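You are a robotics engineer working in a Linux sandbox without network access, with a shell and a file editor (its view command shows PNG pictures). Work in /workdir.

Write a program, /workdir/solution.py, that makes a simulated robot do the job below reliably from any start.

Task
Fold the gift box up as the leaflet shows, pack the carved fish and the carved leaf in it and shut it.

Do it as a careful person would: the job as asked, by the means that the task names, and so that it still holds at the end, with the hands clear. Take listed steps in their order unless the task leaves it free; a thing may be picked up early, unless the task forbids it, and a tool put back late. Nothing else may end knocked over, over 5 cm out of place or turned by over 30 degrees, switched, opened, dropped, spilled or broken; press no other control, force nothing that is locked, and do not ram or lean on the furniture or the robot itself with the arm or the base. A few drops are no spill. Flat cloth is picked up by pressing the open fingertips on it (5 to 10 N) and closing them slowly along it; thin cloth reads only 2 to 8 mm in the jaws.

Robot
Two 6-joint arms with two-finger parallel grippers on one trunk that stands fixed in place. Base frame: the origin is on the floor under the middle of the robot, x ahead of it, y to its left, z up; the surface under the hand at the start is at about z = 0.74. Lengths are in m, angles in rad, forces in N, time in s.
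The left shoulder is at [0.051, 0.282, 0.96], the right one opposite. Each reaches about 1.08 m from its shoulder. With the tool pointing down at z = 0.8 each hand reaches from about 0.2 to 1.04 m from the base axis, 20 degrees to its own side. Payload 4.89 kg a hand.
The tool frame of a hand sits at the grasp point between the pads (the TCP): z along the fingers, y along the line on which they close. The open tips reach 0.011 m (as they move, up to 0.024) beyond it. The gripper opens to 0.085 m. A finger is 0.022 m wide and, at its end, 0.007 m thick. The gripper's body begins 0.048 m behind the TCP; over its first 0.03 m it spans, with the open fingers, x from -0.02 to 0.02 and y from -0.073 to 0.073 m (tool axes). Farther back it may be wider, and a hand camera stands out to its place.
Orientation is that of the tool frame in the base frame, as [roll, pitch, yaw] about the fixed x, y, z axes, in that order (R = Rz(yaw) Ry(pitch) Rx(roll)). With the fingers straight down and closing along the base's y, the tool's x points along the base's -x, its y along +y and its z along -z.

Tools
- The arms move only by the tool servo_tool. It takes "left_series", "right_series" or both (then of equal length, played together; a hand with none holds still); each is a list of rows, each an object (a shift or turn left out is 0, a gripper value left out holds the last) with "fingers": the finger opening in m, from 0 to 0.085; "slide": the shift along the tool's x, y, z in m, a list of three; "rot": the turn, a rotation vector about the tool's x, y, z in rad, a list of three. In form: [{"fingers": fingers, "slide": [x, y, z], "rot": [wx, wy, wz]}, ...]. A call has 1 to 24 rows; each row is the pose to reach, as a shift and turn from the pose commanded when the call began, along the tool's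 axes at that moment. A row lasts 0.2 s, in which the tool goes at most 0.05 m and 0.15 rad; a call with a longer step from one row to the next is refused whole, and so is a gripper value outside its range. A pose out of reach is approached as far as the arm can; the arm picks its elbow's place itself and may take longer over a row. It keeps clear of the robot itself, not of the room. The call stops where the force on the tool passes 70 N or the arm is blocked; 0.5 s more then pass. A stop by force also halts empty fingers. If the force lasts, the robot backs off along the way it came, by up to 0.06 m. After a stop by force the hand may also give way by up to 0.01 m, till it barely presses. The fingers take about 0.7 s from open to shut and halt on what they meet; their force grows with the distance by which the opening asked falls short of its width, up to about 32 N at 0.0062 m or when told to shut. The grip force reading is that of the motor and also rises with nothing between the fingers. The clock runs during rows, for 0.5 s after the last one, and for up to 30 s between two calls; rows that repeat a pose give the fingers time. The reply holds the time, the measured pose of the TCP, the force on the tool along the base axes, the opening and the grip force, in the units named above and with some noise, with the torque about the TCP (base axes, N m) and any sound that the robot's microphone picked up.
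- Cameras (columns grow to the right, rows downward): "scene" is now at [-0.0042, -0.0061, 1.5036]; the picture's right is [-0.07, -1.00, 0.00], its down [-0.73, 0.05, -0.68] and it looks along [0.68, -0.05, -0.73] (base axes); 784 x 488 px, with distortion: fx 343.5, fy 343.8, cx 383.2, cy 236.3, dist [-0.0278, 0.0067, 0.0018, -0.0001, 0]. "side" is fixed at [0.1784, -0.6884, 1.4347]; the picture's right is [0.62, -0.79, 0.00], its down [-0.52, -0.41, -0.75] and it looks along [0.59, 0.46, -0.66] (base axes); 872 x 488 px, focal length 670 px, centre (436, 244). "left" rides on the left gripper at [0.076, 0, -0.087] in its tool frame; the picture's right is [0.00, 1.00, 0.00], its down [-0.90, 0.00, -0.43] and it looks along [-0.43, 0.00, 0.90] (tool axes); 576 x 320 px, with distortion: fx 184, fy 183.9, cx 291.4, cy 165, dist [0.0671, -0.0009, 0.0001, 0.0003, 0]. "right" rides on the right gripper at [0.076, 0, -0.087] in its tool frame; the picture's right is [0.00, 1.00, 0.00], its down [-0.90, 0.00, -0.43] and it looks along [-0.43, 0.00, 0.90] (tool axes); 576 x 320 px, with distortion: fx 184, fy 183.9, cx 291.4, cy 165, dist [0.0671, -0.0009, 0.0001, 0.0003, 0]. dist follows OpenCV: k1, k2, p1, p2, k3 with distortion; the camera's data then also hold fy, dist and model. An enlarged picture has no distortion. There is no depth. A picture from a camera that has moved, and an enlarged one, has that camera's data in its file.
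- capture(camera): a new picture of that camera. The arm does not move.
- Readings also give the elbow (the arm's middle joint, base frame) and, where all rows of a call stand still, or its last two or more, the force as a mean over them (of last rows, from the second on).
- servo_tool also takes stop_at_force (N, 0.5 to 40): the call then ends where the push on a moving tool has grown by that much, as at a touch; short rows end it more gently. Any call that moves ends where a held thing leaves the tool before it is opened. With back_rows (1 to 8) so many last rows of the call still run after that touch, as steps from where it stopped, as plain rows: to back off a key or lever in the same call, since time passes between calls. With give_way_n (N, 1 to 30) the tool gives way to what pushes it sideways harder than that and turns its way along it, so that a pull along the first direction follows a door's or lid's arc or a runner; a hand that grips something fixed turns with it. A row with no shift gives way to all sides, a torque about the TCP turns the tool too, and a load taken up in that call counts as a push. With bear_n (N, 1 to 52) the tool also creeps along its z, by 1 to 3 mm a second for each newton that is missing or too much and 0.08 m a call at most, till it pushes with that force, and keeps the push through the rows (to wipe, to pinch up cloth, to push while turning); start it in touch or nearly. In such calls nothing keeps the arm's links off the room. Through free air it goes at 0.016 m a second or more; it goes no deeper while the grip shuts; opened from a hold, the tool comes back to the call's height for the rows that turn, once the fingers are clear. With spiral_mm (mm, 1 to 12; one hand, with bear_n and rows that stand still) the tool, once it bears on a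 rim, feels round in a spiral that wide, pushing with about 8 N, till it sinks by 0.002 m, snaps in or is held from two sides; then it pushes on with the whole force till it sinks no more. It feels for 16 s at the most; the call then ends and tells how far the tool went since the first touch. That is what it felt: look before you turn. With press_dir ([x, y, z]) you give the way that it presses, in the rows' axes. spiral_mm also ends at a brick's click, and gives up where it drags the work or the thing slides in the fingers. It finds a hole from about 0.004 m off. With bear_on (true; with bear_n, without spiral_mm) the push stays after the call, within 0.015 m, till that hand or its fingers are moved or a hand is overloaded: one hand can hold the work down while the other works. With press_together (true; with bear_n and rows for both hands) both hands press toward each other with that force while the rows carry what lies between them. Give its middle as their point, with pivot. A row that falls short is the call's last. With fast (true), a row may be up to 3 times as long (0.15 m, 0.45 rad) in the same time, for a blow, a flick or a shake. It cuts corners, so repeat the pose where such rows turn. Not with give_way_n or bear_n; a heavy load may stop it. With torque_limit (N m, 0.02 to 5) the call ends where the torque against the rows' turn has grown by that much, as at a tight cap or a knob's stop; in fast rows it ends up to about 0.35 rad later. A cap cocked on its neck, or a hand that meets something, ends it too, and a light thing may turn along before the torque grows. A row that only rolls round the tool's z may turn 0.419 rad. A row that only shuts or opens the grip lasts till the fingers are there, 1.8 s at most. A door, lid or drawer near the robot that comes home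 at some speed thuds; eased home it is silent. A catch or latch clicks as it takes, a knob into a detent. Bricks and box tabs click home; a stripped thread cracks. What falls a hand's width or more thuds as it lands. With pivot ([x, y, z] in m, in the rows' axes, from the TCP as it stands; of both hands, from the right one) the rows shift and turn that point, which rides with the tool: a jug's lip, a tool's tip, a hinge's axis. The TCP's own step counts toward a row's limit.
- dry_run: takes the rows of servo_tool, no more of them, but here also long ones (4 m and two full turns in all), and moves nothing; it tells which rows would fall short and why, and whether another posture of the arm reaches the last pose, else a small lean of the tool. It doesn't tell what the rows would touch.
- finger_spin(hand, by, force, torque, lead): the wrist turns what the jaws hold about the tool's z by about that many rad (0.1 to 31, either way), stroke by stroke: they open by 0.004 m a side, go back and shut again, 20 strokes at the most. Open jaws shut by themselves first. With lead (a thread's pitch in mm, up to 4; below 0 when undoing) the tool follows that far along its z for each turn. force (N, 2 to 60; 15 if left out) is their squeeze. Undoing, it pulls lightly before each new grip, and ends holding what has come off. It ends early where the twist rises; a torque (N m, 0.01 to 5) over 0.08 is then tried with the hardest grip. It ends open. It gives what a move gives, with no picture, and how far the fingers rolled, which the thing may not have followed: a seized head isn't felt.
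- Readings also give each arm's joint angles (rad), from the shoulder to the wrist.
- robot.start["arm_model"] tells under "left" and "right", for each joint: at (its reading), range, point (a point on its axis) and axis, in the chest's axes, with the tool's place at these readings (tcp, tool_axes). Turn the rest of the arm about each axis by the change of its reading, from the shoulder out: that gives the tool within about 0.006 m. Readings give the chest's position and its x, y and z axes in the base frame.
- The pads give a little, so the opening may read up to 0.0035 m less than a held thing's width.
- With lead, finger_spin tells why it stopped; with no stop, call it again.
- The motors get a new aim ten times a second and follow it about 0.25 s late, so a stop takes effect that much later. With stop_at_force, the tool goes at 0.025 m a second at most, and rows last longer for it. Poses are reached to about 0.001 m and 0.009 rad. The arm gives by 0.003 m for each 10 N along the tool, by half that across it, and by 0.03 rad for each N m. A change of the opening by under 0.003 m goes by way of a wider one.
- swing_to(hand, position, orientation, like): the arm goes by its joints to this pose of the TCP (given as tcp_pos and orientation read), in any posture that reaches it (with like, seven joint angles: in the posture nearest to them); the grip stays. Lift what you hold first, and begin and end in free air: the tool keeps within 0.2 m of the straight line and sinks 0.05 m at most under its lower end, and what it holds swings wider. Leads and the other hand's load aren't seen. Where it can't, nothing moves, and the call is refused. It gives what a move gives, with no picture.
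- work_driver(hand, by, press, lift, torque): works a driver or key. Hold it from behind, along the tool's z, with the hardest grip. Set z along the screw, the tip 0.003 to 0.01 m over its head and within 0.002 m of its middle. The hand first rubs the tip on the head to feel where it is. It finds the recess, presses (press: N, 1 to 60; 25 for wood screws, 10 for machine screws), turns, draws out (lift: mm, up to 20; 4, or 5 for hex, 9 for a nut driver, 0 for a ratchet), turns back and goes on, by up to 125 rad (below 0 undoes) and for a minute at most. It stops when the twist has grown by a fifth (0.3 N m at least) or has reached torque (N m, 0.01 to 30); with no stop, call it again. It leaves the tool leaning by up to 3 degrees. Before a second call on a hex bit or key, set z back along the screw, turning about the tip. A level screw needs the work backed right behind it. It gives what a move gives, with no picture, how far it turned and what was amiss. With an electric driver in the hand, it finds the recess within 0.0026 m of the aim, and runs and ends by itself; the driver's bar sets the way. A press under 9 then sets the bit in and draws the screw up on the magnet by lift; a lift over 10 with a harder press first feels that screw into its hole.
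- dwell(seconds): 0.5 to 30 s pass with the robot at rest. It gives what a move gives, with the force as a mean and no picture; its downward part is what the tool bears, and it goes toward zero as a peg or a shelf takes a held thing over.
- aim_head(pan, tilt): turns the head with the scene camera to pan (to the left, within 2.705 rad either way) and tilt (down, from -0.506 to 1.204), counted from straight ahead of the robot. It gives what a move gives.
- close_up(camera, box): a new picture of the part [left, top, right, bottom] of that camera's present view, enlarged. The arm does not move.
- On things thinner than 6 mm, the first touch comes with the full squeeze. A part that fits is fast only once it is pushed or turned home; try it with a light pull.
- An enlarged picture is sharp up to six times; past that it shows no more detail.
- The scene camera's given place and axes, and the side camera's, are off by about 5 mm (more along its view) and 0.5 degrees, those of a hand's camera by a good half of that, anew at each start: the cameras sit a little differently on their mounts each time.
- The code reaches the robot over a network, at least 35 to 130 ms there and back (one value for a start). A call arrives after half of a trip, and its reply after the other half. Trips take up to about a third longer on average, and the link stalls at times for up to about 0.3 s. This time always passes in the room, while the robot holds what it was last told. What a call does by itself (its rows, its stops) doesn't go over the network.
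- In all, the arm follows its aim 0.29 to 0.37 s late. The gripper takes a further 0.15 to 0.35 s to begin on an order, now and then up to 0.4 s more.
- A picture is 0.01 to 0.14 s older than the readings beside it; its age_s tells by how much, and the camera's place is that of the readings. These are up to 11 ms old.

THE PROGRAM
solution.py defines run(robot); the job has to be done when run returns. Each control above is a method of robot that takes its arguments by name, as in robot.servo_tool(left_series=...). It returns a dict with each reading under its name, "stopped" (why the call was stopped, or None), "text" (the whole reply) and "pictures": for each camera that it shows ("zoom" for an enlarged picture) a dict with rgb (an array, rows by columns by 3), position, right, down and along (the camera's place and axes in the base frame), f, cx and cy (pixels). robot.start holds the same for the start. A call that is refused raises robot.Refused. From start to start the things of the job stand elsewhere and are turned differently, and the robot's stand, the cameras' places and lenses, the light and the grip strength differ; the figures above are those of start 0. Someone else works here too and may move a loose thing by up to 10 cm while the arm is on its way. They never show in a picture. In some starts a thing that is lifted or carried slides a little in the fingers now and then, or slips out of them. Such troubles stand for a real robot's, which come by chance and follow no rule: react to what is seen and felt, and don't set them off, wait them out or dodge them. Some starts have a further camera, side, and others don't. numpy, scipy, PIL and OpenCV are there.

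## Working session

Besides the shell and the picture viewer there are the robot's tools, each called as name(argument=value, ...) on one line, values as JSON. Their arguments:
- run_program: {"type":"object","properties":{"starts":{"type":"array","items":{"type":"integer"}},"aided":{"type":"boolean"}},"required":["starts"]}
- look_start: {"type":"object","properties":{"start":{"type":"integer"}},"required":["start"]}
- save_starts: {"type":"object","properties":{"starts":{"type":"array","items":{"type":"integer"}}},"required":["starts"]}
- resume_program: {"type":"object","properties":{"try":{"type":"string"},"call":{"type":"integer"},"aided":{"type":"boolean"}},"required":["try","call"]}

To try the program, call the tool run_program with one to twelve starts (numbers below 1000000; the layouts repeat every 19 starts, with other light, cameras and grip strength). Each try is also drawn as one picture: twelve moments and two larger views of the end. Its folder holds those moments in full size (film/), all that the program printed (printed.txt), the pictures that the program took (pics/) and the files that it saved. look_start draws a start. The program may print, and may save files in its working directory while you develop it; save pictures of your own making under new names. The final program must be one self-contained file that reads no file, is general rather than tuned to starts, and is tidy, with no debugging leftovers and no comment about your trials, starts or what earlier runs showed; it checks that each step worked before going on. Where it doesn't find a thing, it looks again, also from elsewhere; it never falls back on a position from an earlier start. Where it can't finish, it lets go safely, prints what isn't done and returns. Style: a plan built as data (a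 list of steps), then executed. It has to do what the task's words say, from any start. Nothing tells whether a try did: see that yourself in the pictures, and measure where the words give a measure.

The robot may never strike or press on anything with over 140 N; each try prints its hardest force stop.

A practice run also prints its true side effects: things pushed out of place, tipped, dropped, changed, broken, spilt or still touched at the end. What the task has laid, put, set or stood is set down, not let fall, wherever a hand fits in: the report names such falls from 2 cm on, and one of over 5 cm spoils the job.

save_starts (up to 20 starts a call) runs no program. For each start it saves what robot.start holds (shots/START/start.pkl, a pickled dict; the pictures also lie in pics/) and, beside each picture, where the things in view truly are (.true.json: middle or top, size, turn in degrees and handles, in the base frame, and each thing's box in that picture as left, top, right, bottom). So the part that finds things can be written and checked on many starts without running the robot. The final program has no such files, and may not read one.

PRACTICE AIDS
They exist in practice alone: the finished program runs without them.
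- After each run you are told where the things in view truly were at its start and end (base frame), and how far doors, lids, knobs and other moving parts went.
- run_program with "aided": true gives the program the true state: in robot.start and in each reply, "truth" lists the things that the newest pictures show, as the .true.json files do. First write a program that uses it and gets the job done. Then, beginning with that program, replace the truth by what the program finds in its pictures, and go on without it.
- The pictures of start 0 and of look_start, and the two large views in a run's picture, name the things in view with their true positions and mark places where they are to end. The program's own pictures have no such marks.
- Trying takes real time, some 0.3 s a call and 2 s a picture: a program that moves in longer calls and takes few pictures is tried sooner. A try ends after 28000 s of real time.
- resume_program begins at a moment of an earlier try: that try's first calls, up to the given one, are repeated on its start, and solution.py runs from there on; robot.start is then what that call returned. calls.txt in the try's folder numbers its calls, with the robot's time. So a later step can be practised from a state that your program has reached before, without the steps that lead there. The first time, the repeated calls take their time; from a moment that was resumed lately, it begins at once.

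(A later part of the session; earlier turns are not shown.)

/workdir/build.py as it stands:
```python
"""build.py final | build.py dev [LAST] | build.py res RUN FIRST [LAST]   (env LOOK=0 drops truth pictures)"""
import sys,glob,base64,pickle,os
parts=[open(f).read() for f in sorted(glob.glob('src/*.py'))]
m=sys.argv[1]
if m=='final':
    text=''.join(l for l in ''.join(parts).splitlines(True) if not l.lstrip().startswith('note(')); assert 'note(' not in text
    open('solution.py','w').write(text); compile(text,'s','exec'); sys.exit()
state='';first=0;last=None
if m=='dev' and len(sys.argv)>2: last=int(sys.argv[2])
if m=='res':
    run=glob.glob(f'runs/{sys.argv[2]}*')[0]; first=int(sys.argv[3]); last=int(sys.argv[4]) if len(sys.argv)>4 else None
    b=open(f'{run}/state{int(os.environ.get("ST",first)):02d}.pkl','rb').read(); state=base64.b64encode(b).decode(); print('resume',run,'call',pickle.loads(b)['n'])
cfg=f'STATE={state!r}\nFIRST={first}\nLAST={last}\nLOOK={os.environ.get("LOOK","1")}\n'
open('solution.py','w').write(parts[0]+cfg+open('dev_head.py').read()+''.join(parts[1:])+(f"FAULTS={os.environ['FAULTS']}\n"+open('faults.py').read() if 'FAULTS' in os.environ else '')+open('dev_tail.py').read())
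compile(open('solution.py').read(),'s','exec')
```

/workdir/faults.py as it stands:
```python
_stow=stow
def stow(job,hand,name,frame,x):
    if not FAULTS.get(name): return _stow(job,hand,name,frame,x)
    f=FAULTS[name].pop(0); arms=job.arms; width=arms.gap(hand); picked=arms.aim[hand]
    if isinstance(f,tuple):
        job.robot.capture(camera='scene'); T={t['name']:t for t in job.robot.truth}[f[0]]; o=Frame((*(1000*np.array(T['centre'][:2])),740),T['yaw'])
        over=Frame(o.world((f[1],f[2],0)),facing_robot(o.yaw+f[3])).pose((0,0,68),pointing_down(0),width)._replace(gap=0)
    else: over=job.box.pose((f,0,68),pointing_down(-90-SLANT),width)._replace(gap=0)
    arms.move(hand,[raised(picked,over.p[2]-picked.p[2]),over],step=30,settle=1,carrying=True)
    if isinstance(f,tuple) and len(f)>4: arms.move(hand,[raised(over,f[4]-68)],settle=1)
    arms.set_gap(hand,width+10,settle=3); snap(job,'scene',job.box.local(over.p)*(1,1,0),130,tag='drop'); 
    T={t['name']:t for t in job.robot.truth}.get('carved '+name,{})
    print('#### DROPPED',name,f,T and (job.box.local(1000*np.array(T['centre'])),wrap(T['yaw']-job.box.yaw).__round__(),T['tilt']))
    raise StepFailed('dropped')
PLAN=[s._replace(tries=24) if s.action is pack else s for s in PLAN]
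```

run_program(starts=[59,60,61,63,68,70,1008,1019], aided=true)

```text
start 59: the program ran to its end; ended at 429 s after 213 calls; force stops 0; side effects: none; picture: runs/050_start59/film.png
truly, at the start (base frame, m): gift box middle [0.727, -0.179, 0.741], turned -98.0 degrees; carved fish middle [0.675, 0.096, 0.758], turned -63.0 degrees; gift box inside top [0.728, -0.179, 0.743], turned -98.0 degrees; carved leaf middle [0.748, 0.136, 0.758], turned -63.0 degrees; duster middle [0.686, 0.349, 0.758], its own corners [[0.747, 0.412, 0.741], [0.788, 0.293, 0.753], [0.56, 0.288, 0.741], [0.644, 0.456, 0.741]], 34% lying open; order board middle [0.712, 0.115, 0.744], turned -63.0 degrees; gift box right side middle [0.711, -0.287, 0.741], turned to 0.0 degrees (shut 90.0, open 0.0); orange t-shirt middle [0.891, 0.327, 0.783], its own corners (two of the hem, then the upper outer ends) [[0.9, 0.233, 0.744], [0.874, 0.337, 0.742], [1.019, 0.247, 0.752], [0.825, 0.263, 0.741]], the middle of its top edge [0.924, 0.437, 0.744], 12% lying open; gift box right front ear middle [0.62, -0.274, 0.741], turned to -0.0 degrees (shut 90.0, open 0.0); gift box right back ear middle [0.799, -0.299, 0.741], turned to 0.0 degrees (shut 90.0, open 0.0); gift box right lid wing middle [0.887, -0.301, 0.741], turned to 0.0 degrees (shut 90.0, open 0.0); gift box left front ear middle [0.651, -0.058, 0.741], turned to -0.0 degrees (shut 90.0, open 0.0); gift box front wall middle [0.638, -0.167, 0.741], turned to -0.0 degrees (shut 90.0, open 0.0); gift box wall top middle [0.612, -0.163, 0.741], turned to -0.0 degrees (shut 90.0, open 0.0); gift box back wall middle [0.815, -0.191, 0.741], turned to -0.0 degrees (shut 90.0, open 0.0); gift box inner wall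 middle [0.587, -0.159, 0.741], turned to 0.0 degrees (shut 90.0, open 0.0)
truly, at the end (base frame, m): gift box middle [0.628, -0.177, 0.741], turned -89.0 degrees; carved fish middle [0.636, -0.215, 0.752], turned -29.0 degrees; gift box inside top [0.629, -0.177, 0.743], turned -89.0 degrees; carved leaf middle [0.625, -0.137, 0.752], turned -28.0 degrees; gift box right front ear middle [0.565, -0.236, 0.764], turned to 89.6 degrees (shut 90.0, open 0.0); gift box right lid wing middle [0.63, -0.259, 0.77], turned to 87.4 degrees (shut 90.0, open 0.0); gift box right side middle [0.629, -0.263, 0.764], turned to 89.2 degrees (shut 90.0, open 0.0); duster middle [0.686, 0.349, 0.758], its own corners [[0.747, 0.412, 0.741], [0.788, 0.293, 0.753], [0.56, 0.288, 0.741], [0.644, 0.456, 0.741]], 34% lying open; gift box wall top middle [0.564, -0.177, 0.787], turned to 90.0 degrees (shut 90.0, open 0.0); gift box lid flap middle [0.571, -0.177, 0.769], turned to 91.2 degrees (shut 90.0, open 0.0); gift box front wall middle [0.561, -0.177, 0.764], turned to 89.3 degrees (shut 90.0, open 0.0); gift box inner wall middle [0.568, -0.177, 0.764], turned to 89.1 degrees (shut 90.0, open 0.0); gift box lid middle [0.632, -0.177, 0.787], turned to 89.0 degrees (shut 90.0, open 0.0); gift box right back ear middle [0.691, -0.237, 0.764], turned to 91.2 degrees (shut 90.0, open 0.0); gift box left front ear middle [0.563, -0.119, 0.764], turned to 89.6 degrees (shut 90.0, open 0.0); gift box back wall middle [0.694, -0.176, 0.764], turned to 90.6 degrees (shut 90.0, open 0.0)
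truly, parts that move: gift box right side turns from 90 (shut) to 0 (open) degrees: 0 at the start, 0 to 161.3 on the way, 89.2 at the end; gift box right front ear turns from 90 (shut) to 0 (open) degrees: -0 at the start, -78.9 to 159.8 on the way, 89.6 at the end; gift box right back ear turns from 90 (shut) to 0 (open) degrees: 0 at the start, -78.9 to 172 on the way, 91.2 at the end; gift box right lid wing turns from 90 (shut) to 0 (open) degrees: 0 at the start, -0.3 to 99.5 on the way, 87.4 at the end; gift box left front ear turns from 90 (shut) to 0 (open) degrees: -0 at the start, -78.9 to 159.4 on the way, 89.6 at the end; gift box front wall turns from 90 (shut) to 0 (open) degrees: -0 at the start, -0 to 90.6 on the way, 89.3 at the end; gift box wall top turns from 90 (shut) to 0 (open) degrees: -0 at the start, -0 to 116.7 on the way, 90 at the end; gift box back wall turns from 90 (shut) to 0 (open) degrees: -0 at the start, -1.1 to 90.6 on the way, 90.6 at the end

start 60: the program ran to its end; ended at 415 s after 211 calls; force stops 0; side effects: none; picture: runs/050_start60/film.png
truly, at the start (base frame, m): gift box middle [0.626, -0.177, 0.741], turned -105.0 degrees; carved fish middle [0.669, 0.13, 0.758], turned 151.0 degrees; gift box inside top [0.628, -0.177, 0.743], turned -105.0 degrees; carved leaf middle [0.63, 0.056, 0.758], turned 151.0 degrees; order board middle [0.649, 0.093, 0.744], turned 151.0 degrees; gift box right back ear middle [0.685, -0.304, 0.741], turned to 0.0 degrees (shut 90.0, open 0.0); duster middle [0.636, 0.349, 0.758], its own corners [[0.697, 0.412, 0.741], [0.738, 0.293, 0.753], [0.51, 0.288, 0.741], [0.594, 0.456, 0.741]], 34% lying open; gift box right side middle [0.599, -0.282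, 0.741], turned to 0.0 degrees (shut 90.0, open 0.0); gift box left front ear middle [0.565, -0.048, 0.741], turned to -0.0 degrees (shut 90.0, open 0.0); gift box right lid wing middle [0.772, -0.316, 0.741], turned to 0.0 degrees (shut 90.0, open 0.0); gift box back wall middle [0.713, -0.199, 0.741], turned to -0.0 degrees (shut 90.0, open 0.0); gift box right front ear middle [0.51, -0.259, 0.741], turned to -0.0 degrees (shut 90.0, open 0.0); gift box left side middle [0.654, -0.071, 0.741], turned to 0.0 degrees (shut 90.0, open 0.0); gift box lid middle [0.794, -0.22, 0.741], turned to -0.0 degrees (shut 90.0, open 0.0); gift box front wall middle [0.54, -0.154, 0.741], turned to -0.0 degrees (shut 90.0, open 0.0); gift box inner wall middle [0.49, -0.141, 0.741], turned to -0.0 degrees (shut 90.0, open 0.0)
truly, at the end (base frame, m): gift box middle [0.581, -0.208, 0.741], turned -91.0 degrees; carved fish middle [0.577, -0.243, 0.752], turned 151.0 degrees; gift box inside top [0.583, -0.208, 0.743], turned -91.0 degrees; carved leaf middle [0.583, -0.171, 0.752], turned 151.0 degrees; gift box right front ear middle [0.517, -0.266, 0.764], turned to 89.6 degrees (shut 90.0, open 0.0); gift box right lid wing middle [0.582, -0.291, 0.77], turned to 87.4 degrees (shut 90.0, open 0.0); gift box right side middle [0.58, -0.295, 0.764], turned to 89.2 degrees (shut 90.0, open 0.0); duster middle [0.636, 0.349, 0.758], its own corners [[0.697, 0.412, 0.741], [0.738, 0.293, 0.753], [0.51, 0.288, 0.741], [0.594, 0.456, 0.741]], 34% lying open; gift box wall top middle [0.518, -0.208, 0.787], turned to 90.2 degrees (shut 90.0, open 0.0); gift box lid flap middle [0.525, -0.208, 0.769], turned to 91.2 degrees (shut 90.0, open 0.0); gift box front wall middle [0.514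, -0.208, 0.764], turned to 89.3 degrees (shut 90.0, open 0.0); gift box inner wall middle [0.522, -0.208, 0.764], turned to 88.9 degrees (shut 90.0, open 0.0); gift box lid middle [0.586, -0.208, 0.787], turned to 89.0 degrees (shut 90.0, open 0.0); gift box right back ear middle [0.643, -0.27, 0.764], turned to 91.4 degrees (shut 90.0, open 0.0); gift box left front ear middle [0.519, -0.149, 0.764], turned to 89.6 degrees (shut 90.0, open 0.0); gift box back wall middle [0.648, -0.209, 0.764], turned to 90.6 degrees (shut 90.0, open 0.0)
truly, parts that move: gift box right back ear turns from 90 (shut) to 0 (open) degrees: 0 at the start, -78.9 to 172 on the way, 91.4 at the end; gift box right side turns from 90 (shut) to 0 (open) degrees: 0 at the start, 0 to 161.4 on the way, 89.2 at the end; gift box left front ear turns from 90 (shut) to 0 (open) degrees: -0 at the start, -78.9 to 156.7 on the way, 89.6 at the end; gift box right lid wing turns from 90 (shut) to 0 (open) degrees: 0 at the start, -0.5 to 95.4 on the way, 87.4 at the end; gift box back wall turns from 90 (shut) to 0 (open) degrees: -0 at the start, -1.1 to 90.6 on the way, 90.6 at the end; gift box right front ear turns from 90 (shut) to 0 (open) degrees: -0 at the start, -78.8 to 156.5 on the way, 89.6 at the end; gift box left side turns from 90 (shut) to 0 (open) degrees: 0 at the start, 0 to 161.3 on the way, 89.2 at the end; gift box lid turns from 90 (shut) to 0 (open) degrees: -0 at the start, -0.4 to 89 on the way, 89 at the end

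start 61: the program ran to its end; ended at 425 s after 209 calls; force stops 0; side effects: none; picture: runs/050_start61/film.png
truly, at the start (base frame, m): gift box middle [0.632, -0.169, 0.741], turned -125.0 degrees; carved fish middle [0.748, 0.141, 0.758], turned -138.0 degrees; gift box inside top [0.633, -0.17, 0.743], turned -125.0 degrees; carved leaf middle [0.805, 0.079, 0.758], turned -138.0 degrees; orange t-shirt middle [0.791, 0.327, 0.783], its own corners (two of the hem, then the upper outer ends) [[0.8, 0.233, 0.744], [0.774, 0.337, 0.742], [0.919, 0.247, 0.752], [0.725, 0.263, 0.741]], the middle of its top edge [0.824, 0.437, 0.744], 12% lying open; duster middle [0.586, 0.349, 0.758], its own corners [[0.647, 0.412, 0.741], [0.688, 0.293, 0.753], [0.46, 0.288, 0.741], [0.544, 0.456, 0.741]], 34% lying open; gift box right back ear middle [0.642, -0.309, 0.741], turned to 0.0 degrees (shut 90.0, open 0.0); gift box right side middle [0.569, -0.259, 0.741], turned to 0.0 degrees (shut 90.0, open 0.0); order board middle [0.776, 0.11, 0.744], turned -138.0 degrees; gift box right lid wing middle [0.719, -0.351, 0.741], turned to 0.0 degrees (shut 90.0, open 0.0); gift box right front ear middle [0.494, -0.206, 0.741], turned to -0.0 degrees (shut 90.0, open 0.0); gift box back wall middle [0.705, -0.22, 0.741], turned to -0.0 degrees (shut 90.0, open 0.0); gift box lid middle [0.774, -0.268, 0.741], turned to -0.0 degrees (shut 90.0, open 0.0); gift box front wall middle [0.558, -0.118, 0.741], turned to -0.0 degrees (shut 90.0, open 0.0); gift box wall top middle [0.537, -0.103, 0.741], turned to -0.0 degrees (shut 90.0, open 0.0); gift box left front ear middle [0.619, -0.027, 0.741], turned to -0.0 degrees (shut 90.0, open 0.0)
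truly, at the end (base frame, m): gift box middle [0.532, -0.15, 0.741], turned -90.0 degrees; carved fish middle [0.534, -0.188, 0.752], turned 151.0 degrees; gift box inside top [0.534, -0.15, 0.743], turned -90.0 degrees; carved leaf middle [0.535, -0.113, 0.752], turned 151.0 degrees; duster middle [0.586, 0.349, 0.758], its own corners [[0.647, 0.412, 0.741], [0.688, 0.293, 0.753], [0.46, 0.288, 0.741], [0.544, 0.456, 0.741]], 34% lying open; gift box right lid wing middle [0.534, -0.233, 0.77], turned to 87.5 degrees (shut 90.0, open 0.0); gift box right side middle [0.533, -0.237, 0.764], turned to 89.2 degrees (shut 90.0, open 0.0); gift box right front ear middle [0.469, -0.209, 0.764], turned to 89.6 degrees (shut 90.0, open 0.0); gift box right back ear middle [0.595, -0.211, 0.764], turned to 91.2 degrees (shut 90.0, open 0.0); gift box wall top middle [0.469, -0.151, 0.787], turned to 90.1 degrees (shut 90.0, open 0.0); gift box lid middle [0.537, -0.15, 0.786], turned to 89.6 degrees (shut 90.0, open 0.0); gift box lid flap middle [0.476, -0.151, 0.768], turned to 90.7 degrees (shut 90.0, open 0.0); gift box inner wall middle [0.472, -0.151, 0.764], turned to 89.0 degrees (shut 90.0, open 0.0); gift box front wall middle [0.465, -0.151, 0.764], turned to 89.3 degrees (shut 90.0, open 0.0); gift box back wall middle [0.599, -0.15, 0.764], turned to 90.6 degrees (shut 90.0, open 0.0); orange t-shirt middle [0.791, 0.327, 0.783], its own corners (two of the hem, then the upper outer ends) [[0.8, 0.233, 0.744], [0.774, 0.337, 0.742], [0.919, 0.247, 0.752], [0.725, 0.263, 0.741]], the middle of its top edge [0.824, 0.437, 0.744], 12% lying open
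truly, parts that move: gift box right back ear turns from 90 (shut) to 0 (open) degrees: 0 at the start, -78.9 to 172 on the way, 91.2 at the end; gift box right side turns from 90 (shut) to 0 (open) degrees: 0 at the start, 0 to 161.3 on the way, 89.2 at the end; gift box right lid wing turns from 90 (shut) to 0 (open) degrees: 0 at the start, -0.3 to 97.6 on the way, 87.5 at the end; gift box right front ear turns from 90 (shut) to 0 (open) degrees: -0 at the start, -78.8 to 157.7 on the way, 89.6 at the end; gift box back wall turns from 90 (shut) to 0 (open) degrees: -0 at the start, -1.1 to 90.6 on the way, 90.6 at the end; gift box lid turns from 90 (shut) to 0 (open) degrees: -0 at the start, -0.4 to 89.6 on the way, 89.6 at the end; gift box front wall turns from 90 (shut) to 0 (open) degrees: -0 at the start, -0 to 90.6 on the way, 89.3 at the end; gift box wall top turns from 90 (shut) to 0 (open) degrees: -0 at the start, -0 to 117.3 on the way, 90.1 at the end

start 63: the program ran to its end; ended at 445 s after 229 calls; force stops 0; side effects: none; picture: runs/050_start63/film.png
truly, at the start (base frame, m): gift box middle [0.78, -0.177, 0.741], turned -86.0 degrees; carved fish middle [0.623, 0.059, 0.758], turned -6.0 degrees; gift box inside top [0.782, -0.177, 0.743], turned -86.0 degrees; carved leaf middle [0.631, 0.142, 0.758], turned -6.0 degrees; duster middle [0.686, 0.349, 0.758], its own corners [[0.747, 0.411, 0.741], [0.788, 0.293, 0.753], [0.56, 0.288, 0.741], [0.644, 0.456, 0.741]], 34% lying open; gift box right front ear middle [0.696, -0.292, 0.741], turned to -0.0 degrees (shut 90.0, open 0.0); order board middle [0.628, 0.1, 0.744], turned -6.0 degrees; gift box right side middle [0.788, -0.286, 0.741], turned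 to 0.0 degrees (shut 90.0, open 0.0); gift box inner wall middle [0.64, -0.187, 0.741], turned to 0.0 degrees (shut 90.0, open 0.0); gift box wall top middle [0.665, -0.185, 0.741], turned to -0.0 degrees (shut 90.0, open 0.0); gift box front wall middle [0.691, -0.183, 0.741], turned to -0.0 degrees (shut 90.0, open 0.0); gift box right back ear middle [0.876, -0.279, 0.741], turned to 0.0 degrees (shut 90.0, open 0.0); orange t-shirt middle [0.891, 0.327, 0.783], its own corners (two of the hem, then the upper outer ends) [[0.9, 0.233, 0.744], [0.874, 0.337, 0.742], [1.019, 0.247, 0.752], [0.825, 0.262, 0.741]], the middle of its top edge [0.924, 0.437, 0.744], 12% lying open; gift box back wall middle [0.869, -0.171, 0.741], turned to -0.0 degrees (shut 90.0, open 0.0); gift box left front ear middle [0.681, -0.075, 0.741], turned to -0.0 degrees (shut 90.0, open 0.0); box leaflet middle [1.022, -0.527, 0.873], turned -78.0 degrees
truly, at the end (base frame, m): gift box middle [0.635, -0.188, 0.741], turned -92.0 degrees; carved fish middle [0.641, -0.222, 0.752], turned -31.0 degrees; gift box inside top [0.636, -0.188, 0.743], turned -92.0 degrees; carved leaf middle [0.635, -0.148, 0.752], turned -30.0 degrees; gift box right front ear middle [0.569, -0.244, 0.764], turned to 89.6 degrees (shut 90.0, open 0.0); gift box right lid wing middle [0.634, -0.271, 0.77], turned to 87.4 degrees (shut 90.0, open 0.0); gift box right side middle [0.632, -0.275, 0.764], turned to 89.2 degrees (shut 90.0, open 0.0); gift box wall top middle [0.571, -0.186, 0.787], turned to 90.0 degrees (shut 90.0, open 0.0); duster middle [0.686, 0.349, 0.758], its own corners [[0.747, 0.411, 0.741], [0.788, 0.293, 0.753], [0.56, 0.288, 0.741], [0.644, 0.456, 0.741]], 34% lying open; gift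 box lid flap middle [0.578, -0.186, 0.77], turned to 91.4 degrees (shut 90.0, open 0.0); gift box front wall middle [0.568, -0.186, 0.764], turned to 89.3 degrees (shut 90.0, open 0.0); gift box inner wall middle [0.575, -0.186, 0.764], turned to 89.1 degrees (shut 90.0, open 0.0); gift box lid middle [0.639, -0.188, 0.787], turned to 88.8 degrees (shut 90.0, open 0.0); gift box right back ear middle [0.695, -0.251, 0.764], turned to 92.3 degrees (shut 90.0, open 0.0); gift box left front ear middle [0.573, -0.128, 0.764], turned to 89.6 degrees (shut 90.0, open 0.0); gift box back wall middle [0.701, -0.19, 0.764], turned to 90.6 degrees (shut 90.0, open 0.0)
truly, parts that move: gift box right front ear turns from 90 (shut) to 0 (open) degrees: -0 at the start, -78.8 to 159 on the way, 89.6 at the end; gift box right side turns from 90 (shut) to 0 (open) degrees: 0 at the start, 0 to 161.4 on the way, 89.2 at the end; gift box inner wall turns from 90 (shut) to 0 (open) degrees: 0 at the start, 0 to 106.6 on the way, 89.1 at the end; gift box wall top turns from 90 (shut) to 0 (open) degrees: -0 at the start, -0 to 117.4 on the way, 90 at the end; gift box front wall turns from 90 (shut) to 0 (open) degrees: -0 at the start, -0 to 90.6 on the way, 89.3 at the end; gift box right back ear turns from 90 (shut) to 0 (open) degrees: 0 at the start, -78.9 to 172 on the way, 92.3 at the end; gift box back wall turns from 90 (shut) to 0 (open) degrees: -0 at the start, -1.1 to 90.6 on the way, 90.6 at the end; gift box left front ear turns from 90 (shut) to 0 (open) degrees: -0 at the start, -78.3 to 158.4 on the way, 89.6 at the end

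start 68: the program ran to its end; ended at 428 s after 211 calls; force stops 0; side effects: none; picture: runs/050_start68/film.png
truly, at the start (base frame, m): gift box middle [0.675, -0.216, 0.741], turned -87.0 degrees; carved fish middle [0.656, 0.084, 0.758], turned -175.0 degrees; gift box inside top [0.677, -0.216, 0.743], turned -87.0 degrees; carved leaf middle [0.665, 0.001, 0.758], turned -175.0 degrees; gift box right side middle [0.68, -0.326, 0.741], turned to 0.0 degrees (shut 90.0, open 0.0); gift box right front ear middle [0.588, -0.33, 0.741], turned to -0.0 degrees (shut 90.0, open 0.0); order board middle [0.66, 0.042, 0.744], turned -175.0 degrees; gift box right back ear middle [0.769, -0.321, 0.741], turned to 0.0 degrees (shut 90.0, open 0.0); gift box left front ear middle [0.578, -0.112, 0.741], turned to -0.0 degrees (shut 90.0, open 0.0); duster middle [0.636, 0.299, 0.758], its own corners [[0.697, 0.362, 0.741], [0.738, 0.243, 0.753], [0.51, 0.238, 0.741], [0.594, 0.406, 0.741]], 34% lying open; gift box front wall middle [0.586, -0.221, 0.741], turned to -0.0 degrees (shut 90.0, open 0.0); gift box left side middle [0.67, -0.107, 0.741], turned to 0.0 degrees (shut 90.0, open 0.0); box leaflet middle [0.938, -0.588, 0.873], turned -91.0 degrees; gift box wall top middle [0.56, -0.222, 0.741], turned to -0.0 degrees (shut 90.0, open 0.0); gift box inner wall middle [0.535, -0.223, 0.741], turned to 0.0 degrees (shut 90.0, open 0.0); gift box right lid wing middle [0.855, -0.307, 0.741], turned to 0.0 degrees (shut 90.0, open 0.0)
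truly, at the end (base frame, m): gift box middle [0.584, -0.238, 0.741], turned -91.0 degrees; carved fish middle [0.58, -0.274, 0.752], turned 150.0 degrees; gift box inside top [0.586, -0.238, 0.743], turned -91.0 degrees; carved leaf middle [0.588, -0.202, 0.752], turned 150.0 degrees; gift box right front ear middle [0.52, -0.295, 0.764], turned to 89.6 degrees (shut 90.0, open 0.0); gift box right lid wing middle [0.585, -0.321, 0.77], turned to 87.5 degrees (shut 90.0, open 0.0); gift box right side middle [0.583, -0.325, 0.764], turned to 89.4 degrees (shut 90.0, open 0.0); gift box wall top middle [0.521, -0.237, 0.786], turned to 91.3 degrees (shut 90.0, open 0.0); gift box lid flap middle [0.528, -0.237, 0.768], turned to 90.6 degrees (shut 90.0, open 0.0); gift box front wall middle [0.518, -0.237, 0.764], turned to 89.3 degrees (shut 90.0, open 0.0); gift box inner wall middle [0.525, -0.237, 0.764], turned to 87.8 degrees (shut 90.0, open 0.0); gift box lid middle [0.589, -0.239, 0.786], turned to 89.7 degrees (shut 90.0, open 0.0); gift box right back ear middle [0.646, -0.301, 0.764], turned to 90.8 degrees (shut 90.0, open 0.0); duster middle [0.636, 0.299, 0.758], its own corners [[0.697, 0.362, 0.741], [0.738, 0.243, 0.753], [0.51, 0.238, 0.741], [0.594, 0.406, 0.741]], 34% lying open; gift box left front ear middle [0.522, -0.179, 0.764], turned to 89.6 degrees (shut 90.0, open 0.0); gift box back wall middle [0.651, -0.24, 0.764], turned to 90.6 degrees (shut 90.0, open 0.0)
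truly, parts that move: gift box right side turns from 90 (shut) to 0 (open) degrees: 0 at the start, -0.1 to 161.4 on the way, 89.4 at the end; gift box right front ear turns from 90 (shut) to 0 (open) degrees: -0 at the start, -78.9 to 158.4 on the way, 89.6 at the end; gift box right back ear turns from 90 (shut) to 0 (open) degrees: 0 at the start, -78.8 to 172 on the way, 90.8 at the end; gift box left front ear turns from 90 (shut) to 0 (open) degrees: -0 at the start, -78.9 to 158.2 on the way, 89.6 at the end; gift box front wall turns from 90 (shut) to 0 (open) degrees: -0 at the start, -0 to 90.6 on the way, 89.3 at the end; gift box left side turns from 90 (shut) to 0 (open) degrees: 0 at the start, 0 to 161.5 on the way, 89.4 at the end; gift box wall top turns from 90 (shut) to 0 (open) degrees: -0 at the start, -0 to 117.4 on the way, 91.3 at the end; gift box inner wall turns from 90 (shut) to 0 (open) degrees: 0 at the start, 0 to 107.2 on the way, 87.8 at the end

start 70: the program ran to its end; ended at 416 s after 208 calls; force stops 0; side effects: none; picture: runs/050_start70/film.png
truly, at the start (base frame, m): gift box middle [0.581, -0.143, 0.741], turned -110.0 degrees; carved fish middle [0.552, 0.091, 0.758], turned -51.0 degrees; gift box inside top [0.582, -0.144, 0.743], turned -110.0 degrees; carved leaf middle [0.617, 0.145, 0.758], turned -51.0 degrees; gift box right back ear middle [0.626, -0.276, 0.741], turned to 0.0 degrees (shut 90.0, open 0.0); gift box right lid wing middle [0.712, -0.297, 0.741], turned to 0.0 degrees (shut 90.0, open 0.0); gift box back wall middle [0.664, -0.174, 0.741], turned to -0.0 degrees (shut 90.0, open 0.0); gift box lid middle [0.743, -0.203, 0.741], turned to -0.0 degrees (shut 90.0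, open 0.0); gift box right side middle [0.543, -0.246, 0.741], turned to 0.0 degrees (shut 90.0, open 0.0); gift box lid flap middle [0.818, -0.231, 0.741], turned to 0.0 degrees (shut 90.0, open 0.0); gift box left lid wing middle [0.78, -0.112, 0.741], turned to 0.0 degrees (shut 90.0, open 0.0); gift box left back ear middle [0.701, -0.072, 0.741], turned to 0.0 degrees (shut 90.0, open 0.0); gift box right front ear middle [0.457, -0.214, 0.741], turned to -0.0 degrees (shut 90.0, open 0.0); order board middle [0.585, 0.117, 0.744], turned -51.0 degrees; gift box left side middle [0.618, -0.041, 0.741], turned to 0.0 degrees (shut 90.0, open 0.0); gift box front wall middle [0.497, -0.112, 0.741], turned to -0.0 degrees (shut 90.0, open 0.0)
truly, at the end (base frame, m): gift box middle [0.531, -0.16, 0.741], turned -96.0 degrees; carved fish middle [0.534, -0.196, 0.752], turned -35.0 degrees; gift box inside top [0.532, -0.161, 0.743], turned -96.0 degrees; carved leaf middle [0.535, -0.123, 0.752], turned -35.0 degrees; duster middle [0.586, 0.349, 0.758], its own corners [[0.647, 0.411, 0.741], [0.688, 0.293, 0.753], [0.46, 0.288, 0.741], [0.544, 0.456, 0.741]], 34% lying open; gift box right lid wing middle [0.524, -0.243, 0.77], turned to 87.5 degrees (shut 90.0, open 0.0); gift box right side middle [0.522, -0.247, 0.764], turned to 89.3 degrees (shut 90.0, open 0.0); gift box right front ear middle [0.462, -0.212, 0.764], turned to 89.6 degrees (shut 90.0, open 0.0); gift box right back ear middle [0.586, -0.228, 0.764], turned to 92.1 degrees (shut 90.0, open 0.0); gift box wall top middle [0.467, -0.154, 0.786], turned to 90.7 degrees (shut 90.0, open 0.0); gift box lid middle [0.535, -0.161, 0.787], turned to 89.3 degrees (shut 90.0, open 0.0); gift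 box lid flap middle [0.474, -0.155, 0.769], turned to 91.0 degrees (shut 90.0, open 0.0); gift box inner wall middle [0.471, -0.155, 0.764], turned to 88.4 degrees (shut 90.0, open 0.0); gift box front wall middle [0.464, -0.154, 0.764], turned to 89.3 degrees (shut 90.0, open 0.0); gift box back wall middle [0.597, -0.167, 0.764], turned to 90.6 degrees (shut 90.0, open 0.0); orange t-shirt middle [0.791, 0.327, 0.783], its own corners (two of the hem, then the upper outer ends) [[0.8, 0.233, 0.744], [0.774, 0.337, 0.742], [0.919, 0.247, 0.752], [0.725, 0.262, 0.741]], the middle of its top edge [0.824, 0.437, 0.744], 12% lying open
truly, parts that move: gift box right back ear turns from 90 (shut) to 0 (open) degrees: 0 at the start, -78.9 to 172 on the way, 92.1 at the end; gift box right lid wing turns from 90 (shut) to 0 (open) degrees: 0 at the start, 0 to 97.3 on the way, 87.5 at the end; gift box back wall turns from 90 (shut) to 0 (open) degrees: -0 at the start, -1.2 to 90.6 on the way, 90.6 at the end; gift box lid turns from 90 (shut) to 0 (open) degrees: -0 at the start, -0.3 to 89.3 on the way, 89.3 at the end; gift box right side turns from 90 (shut) to 0 (open) degrees: 0 at the start, 0 to 161.6 on the way, 89.3 at the end; gift box lid flap turns from 90 (shut) to 0 (open) degrees: 0 at the start, 0 to 119.2 on the way, 91 at the end; gift box left lid wing turns from 90 (shut) to 0 (open) degrees: 0 at the start, 0 to 103.5 on the way, 87.5 at the end; gift box left back ear turns from 90 (shut) to 0 (open) degrees: 0 at the start, -78.9 to 172 on the way, 92.1 at the end

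start 1008: the program ran to its end; ended at 613 s after 314 calls; force stops 0; side effects: none; picture: runs/050_start1008/film.png
truly, at the start (base frame, m): gift box middle [0.817, -0.163, 0.741], turned -31.0 degrees; carved fish middle [0.633, 0.214, 0.758], turned -175.0 degrees; gift box inside top [0.817, -0.162, 0.743], turned -31.0 degrees; carved leaf middle [0.641, 0.13, 0.758], turned -175.0 degrees; duster middle [0.686, 0.349, 0.758], its own corners [[0.747, 0.411, 0.741], [0.788, 0.293, 0.753], [0.56, 0.288, 0.741], [0.644, 0.456, 0.741]], 34% lying open; gift box left front ear middle [0.676, -0.186, 0.741], turned to -0.0 degrees (shut 90.0, open 0.0); gift box inner wall middle [0.745, -0.284, 0.741], turned to 0.0 degrees (shut 90.0, open 0.0); gift box wall top middle [0.758, -0.262, 0.741], turned to -0.0 degrees (shut 90.0, open 0.0); gift box front wall middle [0.771, -0.24, 0.741], turned to -0.0 degrees (shut 90.0, open 0.0); order board middle [0.636, 0.172, 0.744], turned -175.0 degrees; orange t-shirt middle [0.891, 0.327, 0.783], its own corners (two of the hem, then the upper outer ends) [[0.9, 0.233, 0.744], [0.874, 0.337, 0.742], [1.019, 0.247, 0.752], [0.825, 0.262, 0.741]], the middle of its top edge [0.924, 0.437, 0.744], 12% lying open; gift box left side middle [0.723, -0.107, 0.741], turned to 0.0 degrees (shut 90.0, open 0.0); gift box right front ear middle [0.863, -0.298, 0.741], turned to -0.0 degrees (shut 90.0, open 0.0); gift box left back ear middle [0.768, -0.031, 0.741], turned to 0.0 degrees (shut 90.0, open 0.0); gift box right side middle [0.91, -0.219, 0.741], turned to 0.0 degrees (shut 90.0, open 0.0); gift box back wall middle [0.862, -0.086, 0.741], turned to -0.0 degrees (shut 90.0, open 0.0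)
truly, at the end (base frame, m): gift box middle [0.632, -0.102, 0.741], turned -91.0 degrees; carved fish middle [0.629, -0.137, 0.752], turned 150.0 degrees; gift box inside top [0.634, -0.102, 0.743], turned -91.0 degrees; carved leaf middle [0.636, -0.065, 0.752], turned 151.0 degrees; duster middle [0.686, 0.349, 0.758], its own corners [[0.747, 0.411, 0.741], [0.788, 0.293, 0.753], [0.56, 0.288, 0.741], [0.644, 0.456, 0.741]], 34% lying open; gift box right front ear middle [0.568, -0.159, 0.764], turned to 89.6 degrees (shut 90.0, open 0.0); gift box right lid wing middle [0.633, -0.185, 0.769], turned to 87.5 degrees (shut 90.0, open 0.0); gift box right side middle [0.631, -0.189, 0.764], turned to 89.2 degrees (shut 90.0, open 0.0); order board middle [0.636, 0.172, 0.744], turned -175.0 degrees; gift box wall top middle [0.569, -0.101, 0.787], turned to 89.9 degrees (shut 90.0, open 0.0); gift box front wall middle [0.566, -0.101, 0.764], turned to 89.3 degrees (shut 90.0, open 0.0); gift box lid flap middle [0.576, -0.101, 0.768], turned to 90.6 degrees (shut 90.0, open 0.0); gift box inner wall middle [0.573, -0.101, 0.764], turned to 89.2 degrees (shut 90.0, open 0.0); gift box right back ear middle [0.694, -0.165, 0.764], turned to 91.1 degrees (shut 90.0, open 0.0); gift box lid middle [0.637, -0.102, 0.786], turned to 89.7 degrees (shut 90.0, open 0.0)
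truly, parts that move: gift box left front ear turns from 90 (shut) to 0 (open) degrees: -0 at the start, -78.9 to 157.5 on the way, 89.6 at the end; gift box inner wall turns from 90 (shut) to 0 (open) degrees: 0 at the start, 0 to 105.2 on the way, 89.2 at the end; gift box wall top turns from 90 (shut) to 0 (open) degrees: -0 at the start, -0 to 117.4 on the way, 89.9 at the end; gift box front wall turns from 90 (shut) to 0 (open) degrees: -0 at the start, -0 to 90.6 on the way, 89.3 at the end; gift box left side turns from 90 (shut) to 0 (open) degrees: 0 at the start, -0.1 to 161.3 on the way, 89.2 at the end; gift box right front ear turns from 90 (shut) to 0 (open) degrees: -0 at the start, -78.7 to 157 on the way, 89.6 at the end; gift box left back ear turns from 90 (shut) to 0 (open) degrees: 0 at the start, -78.9 to 172 on the way, 92.5 at the end; gift box right side turns from 90 (shut) to 0 (open) degrees: 0 at the start, -0.1 to 161.1 on the way, 89.2 at the end

start 1019: the program ran to its end; ended at 431 s after 221 calls; force stops 0; side effects: none; picture: runs/050_start1019/film.png
truly, at the start (base frame, m): gift box middle [0.692, -0.074, 0.741], turned 140.0 degrees; carved fish middle [0.708, 0.321, 0.758], turned 111.0 degrees; gift box inside top [0.691, -0.075, 0.743], turned 140.0 degrees; carved leaf middle [0.63, 0.289, 0.758], turned 111.0 degrees; gift box back wall middle [0.635, -0.142, 0.741], turned to -0.0 degrees (shut 90.0, open 0.0); gift box lid middle [0.58, -0.206, 0.741], turned to -0.0 degrees (shut 90.0, open 0.0); gift box right back ear middle [0.552, -0.071, 0.741], turned to 0.0 degrees (shut 90.0, open 0.0); gift box right lid wing middle [0.503, -0.144, 0.741], turned to 0.0 degrees (shut 90.0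, open 0.0); gift box lid flap middle [0.529, -0.267, 0.741], turned to 0.0 degrees (shut 90.0, open 0.0); gift box left lid wing middle [0.654, -0.272, 0.741], turned to 0.0 degrees (shut 90.0, open 0.0); gift box left back ear middle [0.718, -0.212, 0.741], turned to 0.0 degrees (shut 90.0, open 0.0); gift box right side middle [0.609, -0.003, 0.741], turned to 0.0 degrees (shut 90.0, open 0.0); gift box left side middle [0.776, -0.144, 0.741], turned to -0.0 degrees (shut 90.0, open 0.0); duster middle [0.686, 0.499, 0.758], its own corners [[0.747, 0.562, 0.741], [0.788, 0.443, 0.753], [0.56, 0.438, 0.741], [0.644, 0.606, 0.741]], 34% lying open; gift box front wall middle [0.75, -0.005, 0.741], turned to -0.0 degrees (shut 90.0, open 0.0); gift box right front ear middle [0.668, 0.067, 0.741], turned to -0.0 degrees (shut 90.0, open 0.0)
truly, at the end (base frame, m): gift box middle [0.631, -0.027, 0.741], turned -91.0 degrees; carved fish middle [0.63, -0.063, 0.752], turned 150.0 degrees; gift box inside top [0.633, -0.027, 0.743], turned -91.0 degrees; carved leaf middle [0.635, 0.01, 0.752], turned 151.0 degrees; duster middle [0.686, 0.499, 0.758], its own corners [[0.747, 0.562, 0.741], [0.788, 0.443, 0.753], [0.56, 0.438, 0.741], [0.644, 0.606, 0.741]], 34% lying open; order board middle [0.668, 0.305, 0.744], turned 111.0 degrees; gift box right side middle [0.629, -0.114, 0.764], turned to 89.1 degrees (shut 90.0, open 0.0); gift box right lid wing middle [0.631, -0.11, 0.77], turned to 87.4 degrees (shut 90.0, open 0.0); gift box right front ear middle [0.567, -0.084, 0.764], turned to 89.6 degrees (shut 90.0, open 0.0)
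truly, parts that move: gift box back wall turns from 90 (shut) to 0 (open) degrees: -0 at the start, -1.1 to 90.6 on the way, 90.6 at the end; gift box lid turns from 90 (shut) to 0 (open) degrees: -0 at the start, -0.3 to 89.2 on the way, 89.2 at the end; gift box right back ear turns from 90 (shut) to 0 (open) degrees: 0 at the start, -78.8 to 172.1 on the way, 92.4 at the end; gift box right lid wing turns from 90 (shut) to 0 (open) degrees: 0 at the start, -0.4 to 96.7 on the way, 87.4 at the end; gift box lid flap turns from 90 (shut) to 0 (open) degrees: 0 at the start, 0 to 111.1 on the way, 91 at the end; gift box left lid wing turns from 90 (shut) to 0 (open) degrees: 0 at the start, 0 to 104.5 on the way, 87.4 at the end; gift box left back ear turns from 90 (shut) to 0 (open) degrees: 0 at the start, -78.8 to 172 on the way, 91.3 at the end; gift box right side turns from 90 (shut) to 0 (open) degrees: 0 at the start, 0 to 161.2 on the way, 89.1 at the end
```

```bash
cd /workdir && ./S 050
```

```text
20:44:59
## runs/050_start1008
      1 Could not pack the fish: the fish does not lie in its place in the box.
      4 Could not pack the fish: the fish is not seen.
      1 [312 613s] : fish[36. -2. 12.] leaf[-36. 4. 12.] box[1.4 0.7 1. ] -0.1/0 LID90 FLAP91 RW88
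      1 The box is folded, packed and shut.
## runs/050_start1019
      1 [219 430s] : fish[36. 0. 12.] leaf[-37. 4. 12.] box[-0. 0.8 1. ] -0.0/0 RW87
      1 The box is folded, packed and shut.
## runs/050_start59
      1 [211 429s] : fish[39. 10. 12.] leaf[-39. -0. 12.] box[1. 2.3 1. ] 0.1/0 BW91 LID89 FLAP91 RW87
      1 The box is folded, packed and shut.
## runs/050_start60
      1 [209 415s] : fish[35. -2. 12.] leaf[-37. 3. 12.] box[-0.2 1. 1. ] -0.2/0 BW91 LID89 FLAP91 RW87
      1 The box is folded, packed and shut.
## runs/050_start61
      1 [207 425s] : fish[37. 3. 12.] leaf[-38. 5. 12.] box[-0.6 1.2 1. ] -0.5/0 BW91 LID90 FLAP91 RW88
      1 The box is folded, packed and shut.
## runs/050_start63
      1 Could not pack the leaf: the leaf is not in the jaws.
      1 [227 445s] : fish[34. 9. 12.] leaf[-40. 1. 12.] box[0.3 1.9 1. ] -0.3/0 BW91 LID89 FLAP91 RW87
      1 The box is folded, packed and shut.
## runs/050_start68
      1 [209 428s] : fish[36. -4. 12.] leaf[-36. 3. 12.] box[-0.3 -0.6 1. ] 0.2/0 BW91 LID90 FLAP91 RW88
      1 The box is folded, packed and shut.
## runs/050_start70
      1 [206 416s] : fish[35. 8. 12.] leaf[-38. 2. 12.] box[-0.6 1.3 1. ] -0.6/0 BW91 LID89 FLAP91 RW88
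      1 The box is folded, packed and shut.
```

```bash
cd /workdir && python3 build.py final && cp solution.py bak/final_050.py && cp -r src bak/src_050; sed -n '/== 12/,/== 13/p' runs/050_start1008/log.txt | sed -E "s/array//g; s/ +/ /g; s/\[ /[/g" | cut -c1-200; ls runs/050_start1008/ | grep png; echo; sed -n '/== 13/,/== 14/p' runs/050_start63/log.txt | sed -E "s/array//g; s/ +/ /g; s/\[ /[/g" | cut -c1-200
```

```text
[143 291s] == 12 fold the lid's wings in (698): fish[-319. 6. 18.] leaf[-235. 15. 18.] box[1.4 1.5 1. ] -0.3/0 RW44
[145 293s] locate 555 555 [0.1 -0. ] d[0.1 -0. ] -0.0: fish[-319. 6. 18.] leaf[-235. 15. 18.] box[1.4 1.5 1. ] -0.3/0 RW44
 see fish 0.63 [633. 214.5 759. ] -176
 see fish 0.90 [634.2 214.5 759. ] -174
[148 298s] packed? [-342.6 -46.2 19. ] [-297. 64. 19.]: fish[-319. 6. 18.] leaf[-235. 15. 18.] box[1.3 1.5 1. ] -0.2/0 BW36 FLAP58 LW44
[148 298s] room [17, 21, 21, 24, 24, 26]: fish[-319. 6. 18.] leaf[-235. 15. 18.] box[1.3 1.5 1. ] -0.2/0 BW36 FLAP58 LW44
 >> 151 ["stopped in row 9 (left hand): the force on the tool changed by as much as was asked; the commanded pose now lies on the row's line, as far along as the tool got"]
[153 308s] gripped Grip(along=8, width=41, play=8): l tip[-319.3 -1.2 12.2] F[0.2 -0.3 0. ] g41.6 fish[-320. 6. 19.] leaf[-235. 15. 18.] box[1.3 1.5 1. ] -0.2/0 BW36 LW44
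[155 312s] locate 500 510 [-0. -0.3] d[-0. -0.3] -0.0: fish[42. 7. 72.] leaf[-235. 15. 18.] box[1.3 1.5 1. ] -0.2/0 BW36 RW44
 see fish 0.78 [630.2 -147.9 812.4] 148
[156 312s] carried [-6. -7.7 0. ]: l tip[38.9 1.4 65.4] F[-0.4 -0. -0.1] g41.6 fish[42. 7. 72.] leaf[-235. 16. 18.] box[1.3 1.8 1. ] -0.2/0 BW36 RW44
 >> 159 ["stopped in row 10 (left hand): the force on the tool changed by as much as was asked; the commanded pose now lies on the row's line, as far along as the tool got"]
[159 320s] down: l tip[33.3 -5.7 6.1] F[-1. -0.3 0.8] g41.6 fish[37. 0. 12.] leaf[-235. 16. 18.] box[1.3 1.8 1. ] -0.2/0 BW36 RW44
 see fish 0.63 [621.5 -140.8 753. ] 148
FAILED pack the fish StepFailed('the fish does not lie in its place in the box') require(frame and is_packed(job, name, frame, x), f"the {name} does not lie in its place i
[163 325s] failed: l tip[62.9 46.1 144.5] F[0.2 0.4 0.6] g85.2 r tip[316.8 -150.1 250.5] F[0.4 -0.2 -0.2] g85.1 fish[36. 0. 12.] leaf[-235. 16. 18.] box[1.3 1.8 1. ] -0.2/0 BW36 FLAP58 RW44
Could not pack the fish: the fish does not lie in its place in the box.
[171 336s] locate 560 560 [-0.1 0.2] d[-0.1 0.2] 0.0: fish[36. 0. 12.] leaf[-235. 16. 18.] box[1.3 1.8 1. ] -0.2/0 RW44
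 see fish 0.69 [618.8 -140.1 759. ] 148
 see fish 0.57 [622.8 -142.9 759. ] 146
 see fish 0.50 [724. 486.3 759. ] 10
 see fish 0.53 [899.2 515.1 759. ] -136
 see fish 0.59 [764.8 457.5 759. ] 6
 see fish 0.50 [904.8 503.9 759. ] 84
 see fish 0.55 [850.1 15.1 759. ] -162
 see fish 0.54 [854.1 -96.9 759. ] -30
 see fish 0.53 [1064.1 438.6 759. ] 2
FAILED pack the fish StepFailed('the fish is not seen') frame = find_carving(job, hand, name)
[184 365s] failed: l tip[-282.6 277.2 191.6] F[0. 0.1 0.4] g85.2 r tip[317.7 -147.9 250.9] F[-0.4 -0.2 -0.1] g85.1 fish[36. 0. 12.] leaf[-235. 15. 18.] box[1.5 1.6 1. ] -0.2/0 BW36 FLAP58 LW44
Could not pack the fish: the fish is not seen.
[192 376s] locate 560 555 [0.1 -0. ] d[0.1 -0. ] 0.0: fish[36. 0. 12.] leaf[-235. 15. 18.] box[1.5 1.6 1. ] -0.2/0 RW44
 see fish 0.69 [618.8 -140.2 759. ] 148
 see fish 0.63 [622.8 -143. 759. ] 146
 see fish 0.50 [724. 486.2 759. ] 10
 see fish 0.39 [949.2 513.4 759. ] -42
 see fish 0.59 [764.8 457.4 759. ] 6
 see fish 0.51 [903.6 505.4 759. ] 84
 see fish 0.61 [854.8 13.8 759. ] 10
 see fish 0.60 [833.2 -129.4 759. ] -100
 see fish 0.55 [846.9 -91. 759. ] -30
 see fish 0.55 [1062.8 437.3 759. ] 6
FAILED pack the fish StepFailed('the fish is not seen') frame = find_carving(job, hand, name)
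[207 407s] failed: l tip[-284.2 274.2 191. ] F[-0. 0.3 0.6] g85.2 r tip[317.3 -147.2 251. ] F[0.4 -0.2 -0. ] g85.1 fish[36. 0. 12.] leaf[-235. 16. 18.] box[1.4 1.6 1. ] -0.3/0 BW36 FLAP58 LW44
Could not pack the fish: the fish is not seen.
[215 419s] locate 535 530 [0. -0.] d[0. -0.] -0.0: fish[36. 0. 12.] leaf[-235. 16. 18.] box[1.4 1.6 1. ] -0.3/0 RW44
 see fish 0.69 [618.4 -139.9 759. ] 148
 see fish 0.62 [621.2 -140.3 759. ] 150
 see fish 0.50 [723.2 486.1 759. ] 10
 see fish 0.37 [768.8 462.9 759. ] -4
 see fish 0.58 [766.4 457.3 759. ] 6
 see fish 0.50 [907.6 519.7 759. ] -84
 see fish 0.59 [856.8 13.8 759. ] 10
 see fish 0.60 [818. -169. 759.] 60
 see fish 0.51 [850.1 -93.4 759. ] -30
 see fish 0.51 [1063.7 438.4 759. ] 6
FAILED pack the fish StepFailed('the fish is not seen') frame = find_carving(job, hand, name)
[230 451s] failed: l tip[-281.1 274.7 188.7] F[-0.1 0. 0.4] g85.2 r tip[317.1 -147.1 250.5] F[-0.3 -0.2 -0.1] g85.1 fish[36. 0. 12.] leaf[-235. 16. 18.] box[1.4 1.6 1. ] -0.2/0 BW36 FLAP58 LW44
Could not pack the fish: the fish is not seen.
[238 462s] locate 530 525 [-0. -0.] d[-0. -0.] -0.0: fish[36. 0. 12.] leaf[-235. 16. 18.] box[1.4 1.6 1. ] -0.2/0 RW44
 see fish 0.68 [618.5 -140. 759. ] 148
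 see fish 0.58 [622.5 -142.8 759. ] 146
 see fish 0.50 [724.5 486. 759. ] 10
 see fish 0.45 [896.1 514. 759. ] -140
 see fish 0.58 [767.7 457.2 759. ] 6
 see fish 0.47 [928.9 556.8 759. ] -136
 see fish 0.47 [873.2 -99.4 759. ] -100
 see fish 0.55 [848.2 -91. 759. ] -30
 see fish 0.53 [1063.4 438.4 759. ] 6
FAILED pack the fish StepFailed('the fish is not seen') frame = find_carving(job, hand, name)
[251 491s] failed: l tip[-279.8 272.3 189.4] F[0.2 -0.1 0.5] g85.2 r tip[316.2 -148.8 249.1] F[0. -0. -0.1] g85.1 fish[36. 0. 12.] leaf[-235. 15. 18.] box[1.4 1.6 1. ] -0.2/0 BW36 FLAP58 LW44
Could not pack the fish: the fish is not seen.
[259 502s] locate 545 540 [-0.1 0. ] d[-0.1 0. ] 0.0: fish[36. 0. 12.] leaf[-235. 15. 18.] box[1.4 1.6 1. ] -0.2/0 RW44
 see fish 0.69 [618.9 -140.3 759. ] 148
 see fish 0.64 [622.9 -142.7 759. ] 146
[262 508s] packed? [3.1 -45.8 19. ] [82.5 56.3 19. ]: fish[36. 0. 12.] leaf[-235. 15. 18.] box[1.5 1.6 1. ] -0.2/0 BW36 FLAP58 RW44
[262 508s] == 13 pack the fish (1121): fish[36. 0. 12.] leaf[-235. 15. 18.] box[1.5 1.6 1. ] -0.2/0 BW36 FLAP58 RW44
film.png
s164_scene_failed.png
s185_scene_failed.png
s208_scene_failed.png
s231_scene_failed.png
s252_scene_failed.png
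s313_scene_end.png

[160 315s] == 13 pack the fish (703): fish[34. 10. 12.] leaf[-331. 8. 18.] box[0.4 2. 1. ] 0.1/0 BW35 FLAP57 RW44
[162 320s] locate 770 770 [0.3 0.4] d[0.3 0.4] -0.0: fish[34. 10. 12.] leaf[-331. 8. 18.] box[0.4 2. 1. ] 0.1/0 BW35 RW44
 see leaf 0.91 [633.3 142.6 759. ] -4
 see leaf 0.93 [633.3 142.6 759. ] -6
[165 324s] packed? [-355.5 -44.6 19. ] [-305.8 63.6 19. ]: fish[34. 10. 12.] leaf[-331. 7. 18.] box[0.1 1.6 1. ] 0.1/0 LW43
[165 324s] room [76, 76, 85, 56, 21]: fish[34. 10. 12.] leaf[-331. 7. 18.] box[0.1 1.6 1. ] 0.1/0 LW43
 >> 167 ["stopped in row 9 (left hand): the force on the tool changed by as much as was asked; the commanded pose now lies on the row's line, as far along as the tool got"]
[169 332s] gripped Grip(along=8, width=50, play=8): l tip[-331.4 18.1 25.1] F[-0. 0.2 -0. ] g0.0 fish[34. 10. 12.] leaf[-272. -14. 18.] box[0.1 1.6 1. ] 0.1/0 BW35 LW43
FAILED pack the leaf StepFailed('the leaf is not in the jaws') pick(job, hand, name, frame, grip)
[171 335s] failed: l tip[-345.2 -4.1 115.6] F[-0.1 0.3 0.9] g61.3 r tip[231.8 -152.8 250.7] F[0. -0.9 -0.4] g85.0 fish[34. 10. 12.] leaf[-272. -14. 18.] box[0.1 1.6 1. ] 0.1/0 LW43
Could not pack the leaf: the leaf is not in the jaws.
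[179 344s] locate 765 765 [0. -0.] d[0. -0.] -0.0: fish[34. 10. 12.] leaf[-272. -14. 18.] box[0.1 1.6 1. ] 0.1/0 BW35 RW44
 see leaf 0.91 [613.3 82.5 759. ] -6
 see leaf 0.94 [612.1 82.5 759. ] -6
[182 349s] packed? [-295.4 -65.7 19. ] [-245.7 42.5 19. ]: fish[34. 10. 12.] leaf[-272. -14. 18.] box[0.1 1.7 1. ] 0.1/0 BW35 LW43
[182 349s] room [63, 63, 83, 44, 9]: fish[34. 10. 12.] leaf[-272. -14. 18.] box[0.1 1.7 1. ] 0.1/0 BW35 LW43
 >> 185 ["stopped in row 10 (left hand): the force on the tool changed by as much as was asked; the commanded pose now lies on the row's line, as far along as the tool got"]
[187 359s] gripped Grip(along=8, width=50, play=8): l tip[-271.6 -4.9 11.3] F[0.2 0. 0.2] g50.3 fish[34. 10. 12.] leaf[-273. -14. 18.] box[0.1 1.7 1. ] 0.1/0 BW35 LW43
[189 362s] locate 750 755 [-0.3 -0.3] d[-0.3 -0.3] 0.1: fish[34. 10. 12.] leaf[-41. -9. 74.] box[0.1 1.7 1. ] 0.1/0 BW35 LW43
 see leaf 0.75 [618.7 -150.5 813.9] -30
[190 362s] carried [1.1 9.9 0. ]: l tip[-36.1 -1.2 66.9] F[0.6 0.3 0.2] g50.3 fish[34. 10. 12.] leaf[-41. -8. 74.] box[0.4 2. 1. ] 0.0/0 BW35 LW43
 >> 193 ["stopped in row 10 (left hand): the force on the tool changed by as much as was asked; the commanded pose now lies on the row's line, as far along as the tool got"]
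[193 370s] down: l tip[-34.5 10.3 5.4] F[0.7 -0.1 0.1] g50.3 fish[34. 10. 12.] leaf[-39. 3. 12.] box[0.4 2. 1. ] 0.0/0 BW35 LW43
 see leaf 0.93 [626.2 -150.4 753. ] -30
[197 375s] packed? [-67.8 -45.2 13. ] [-5.3 50.4 13. ]: fish[34. 10. 12.] leaf[-40. 2. 12.] box[0.4 2. 1. ] 0.0/0 BW35 FLAP57 LW43 RW44
[197 375s] == 14 pack the leaf (798): fish[34. 10. 12.] leaf[-40. 2. 12.] box[0.4 2. 1. ] 0.0/0 BW35 FLAP57 LW43 RW44
```

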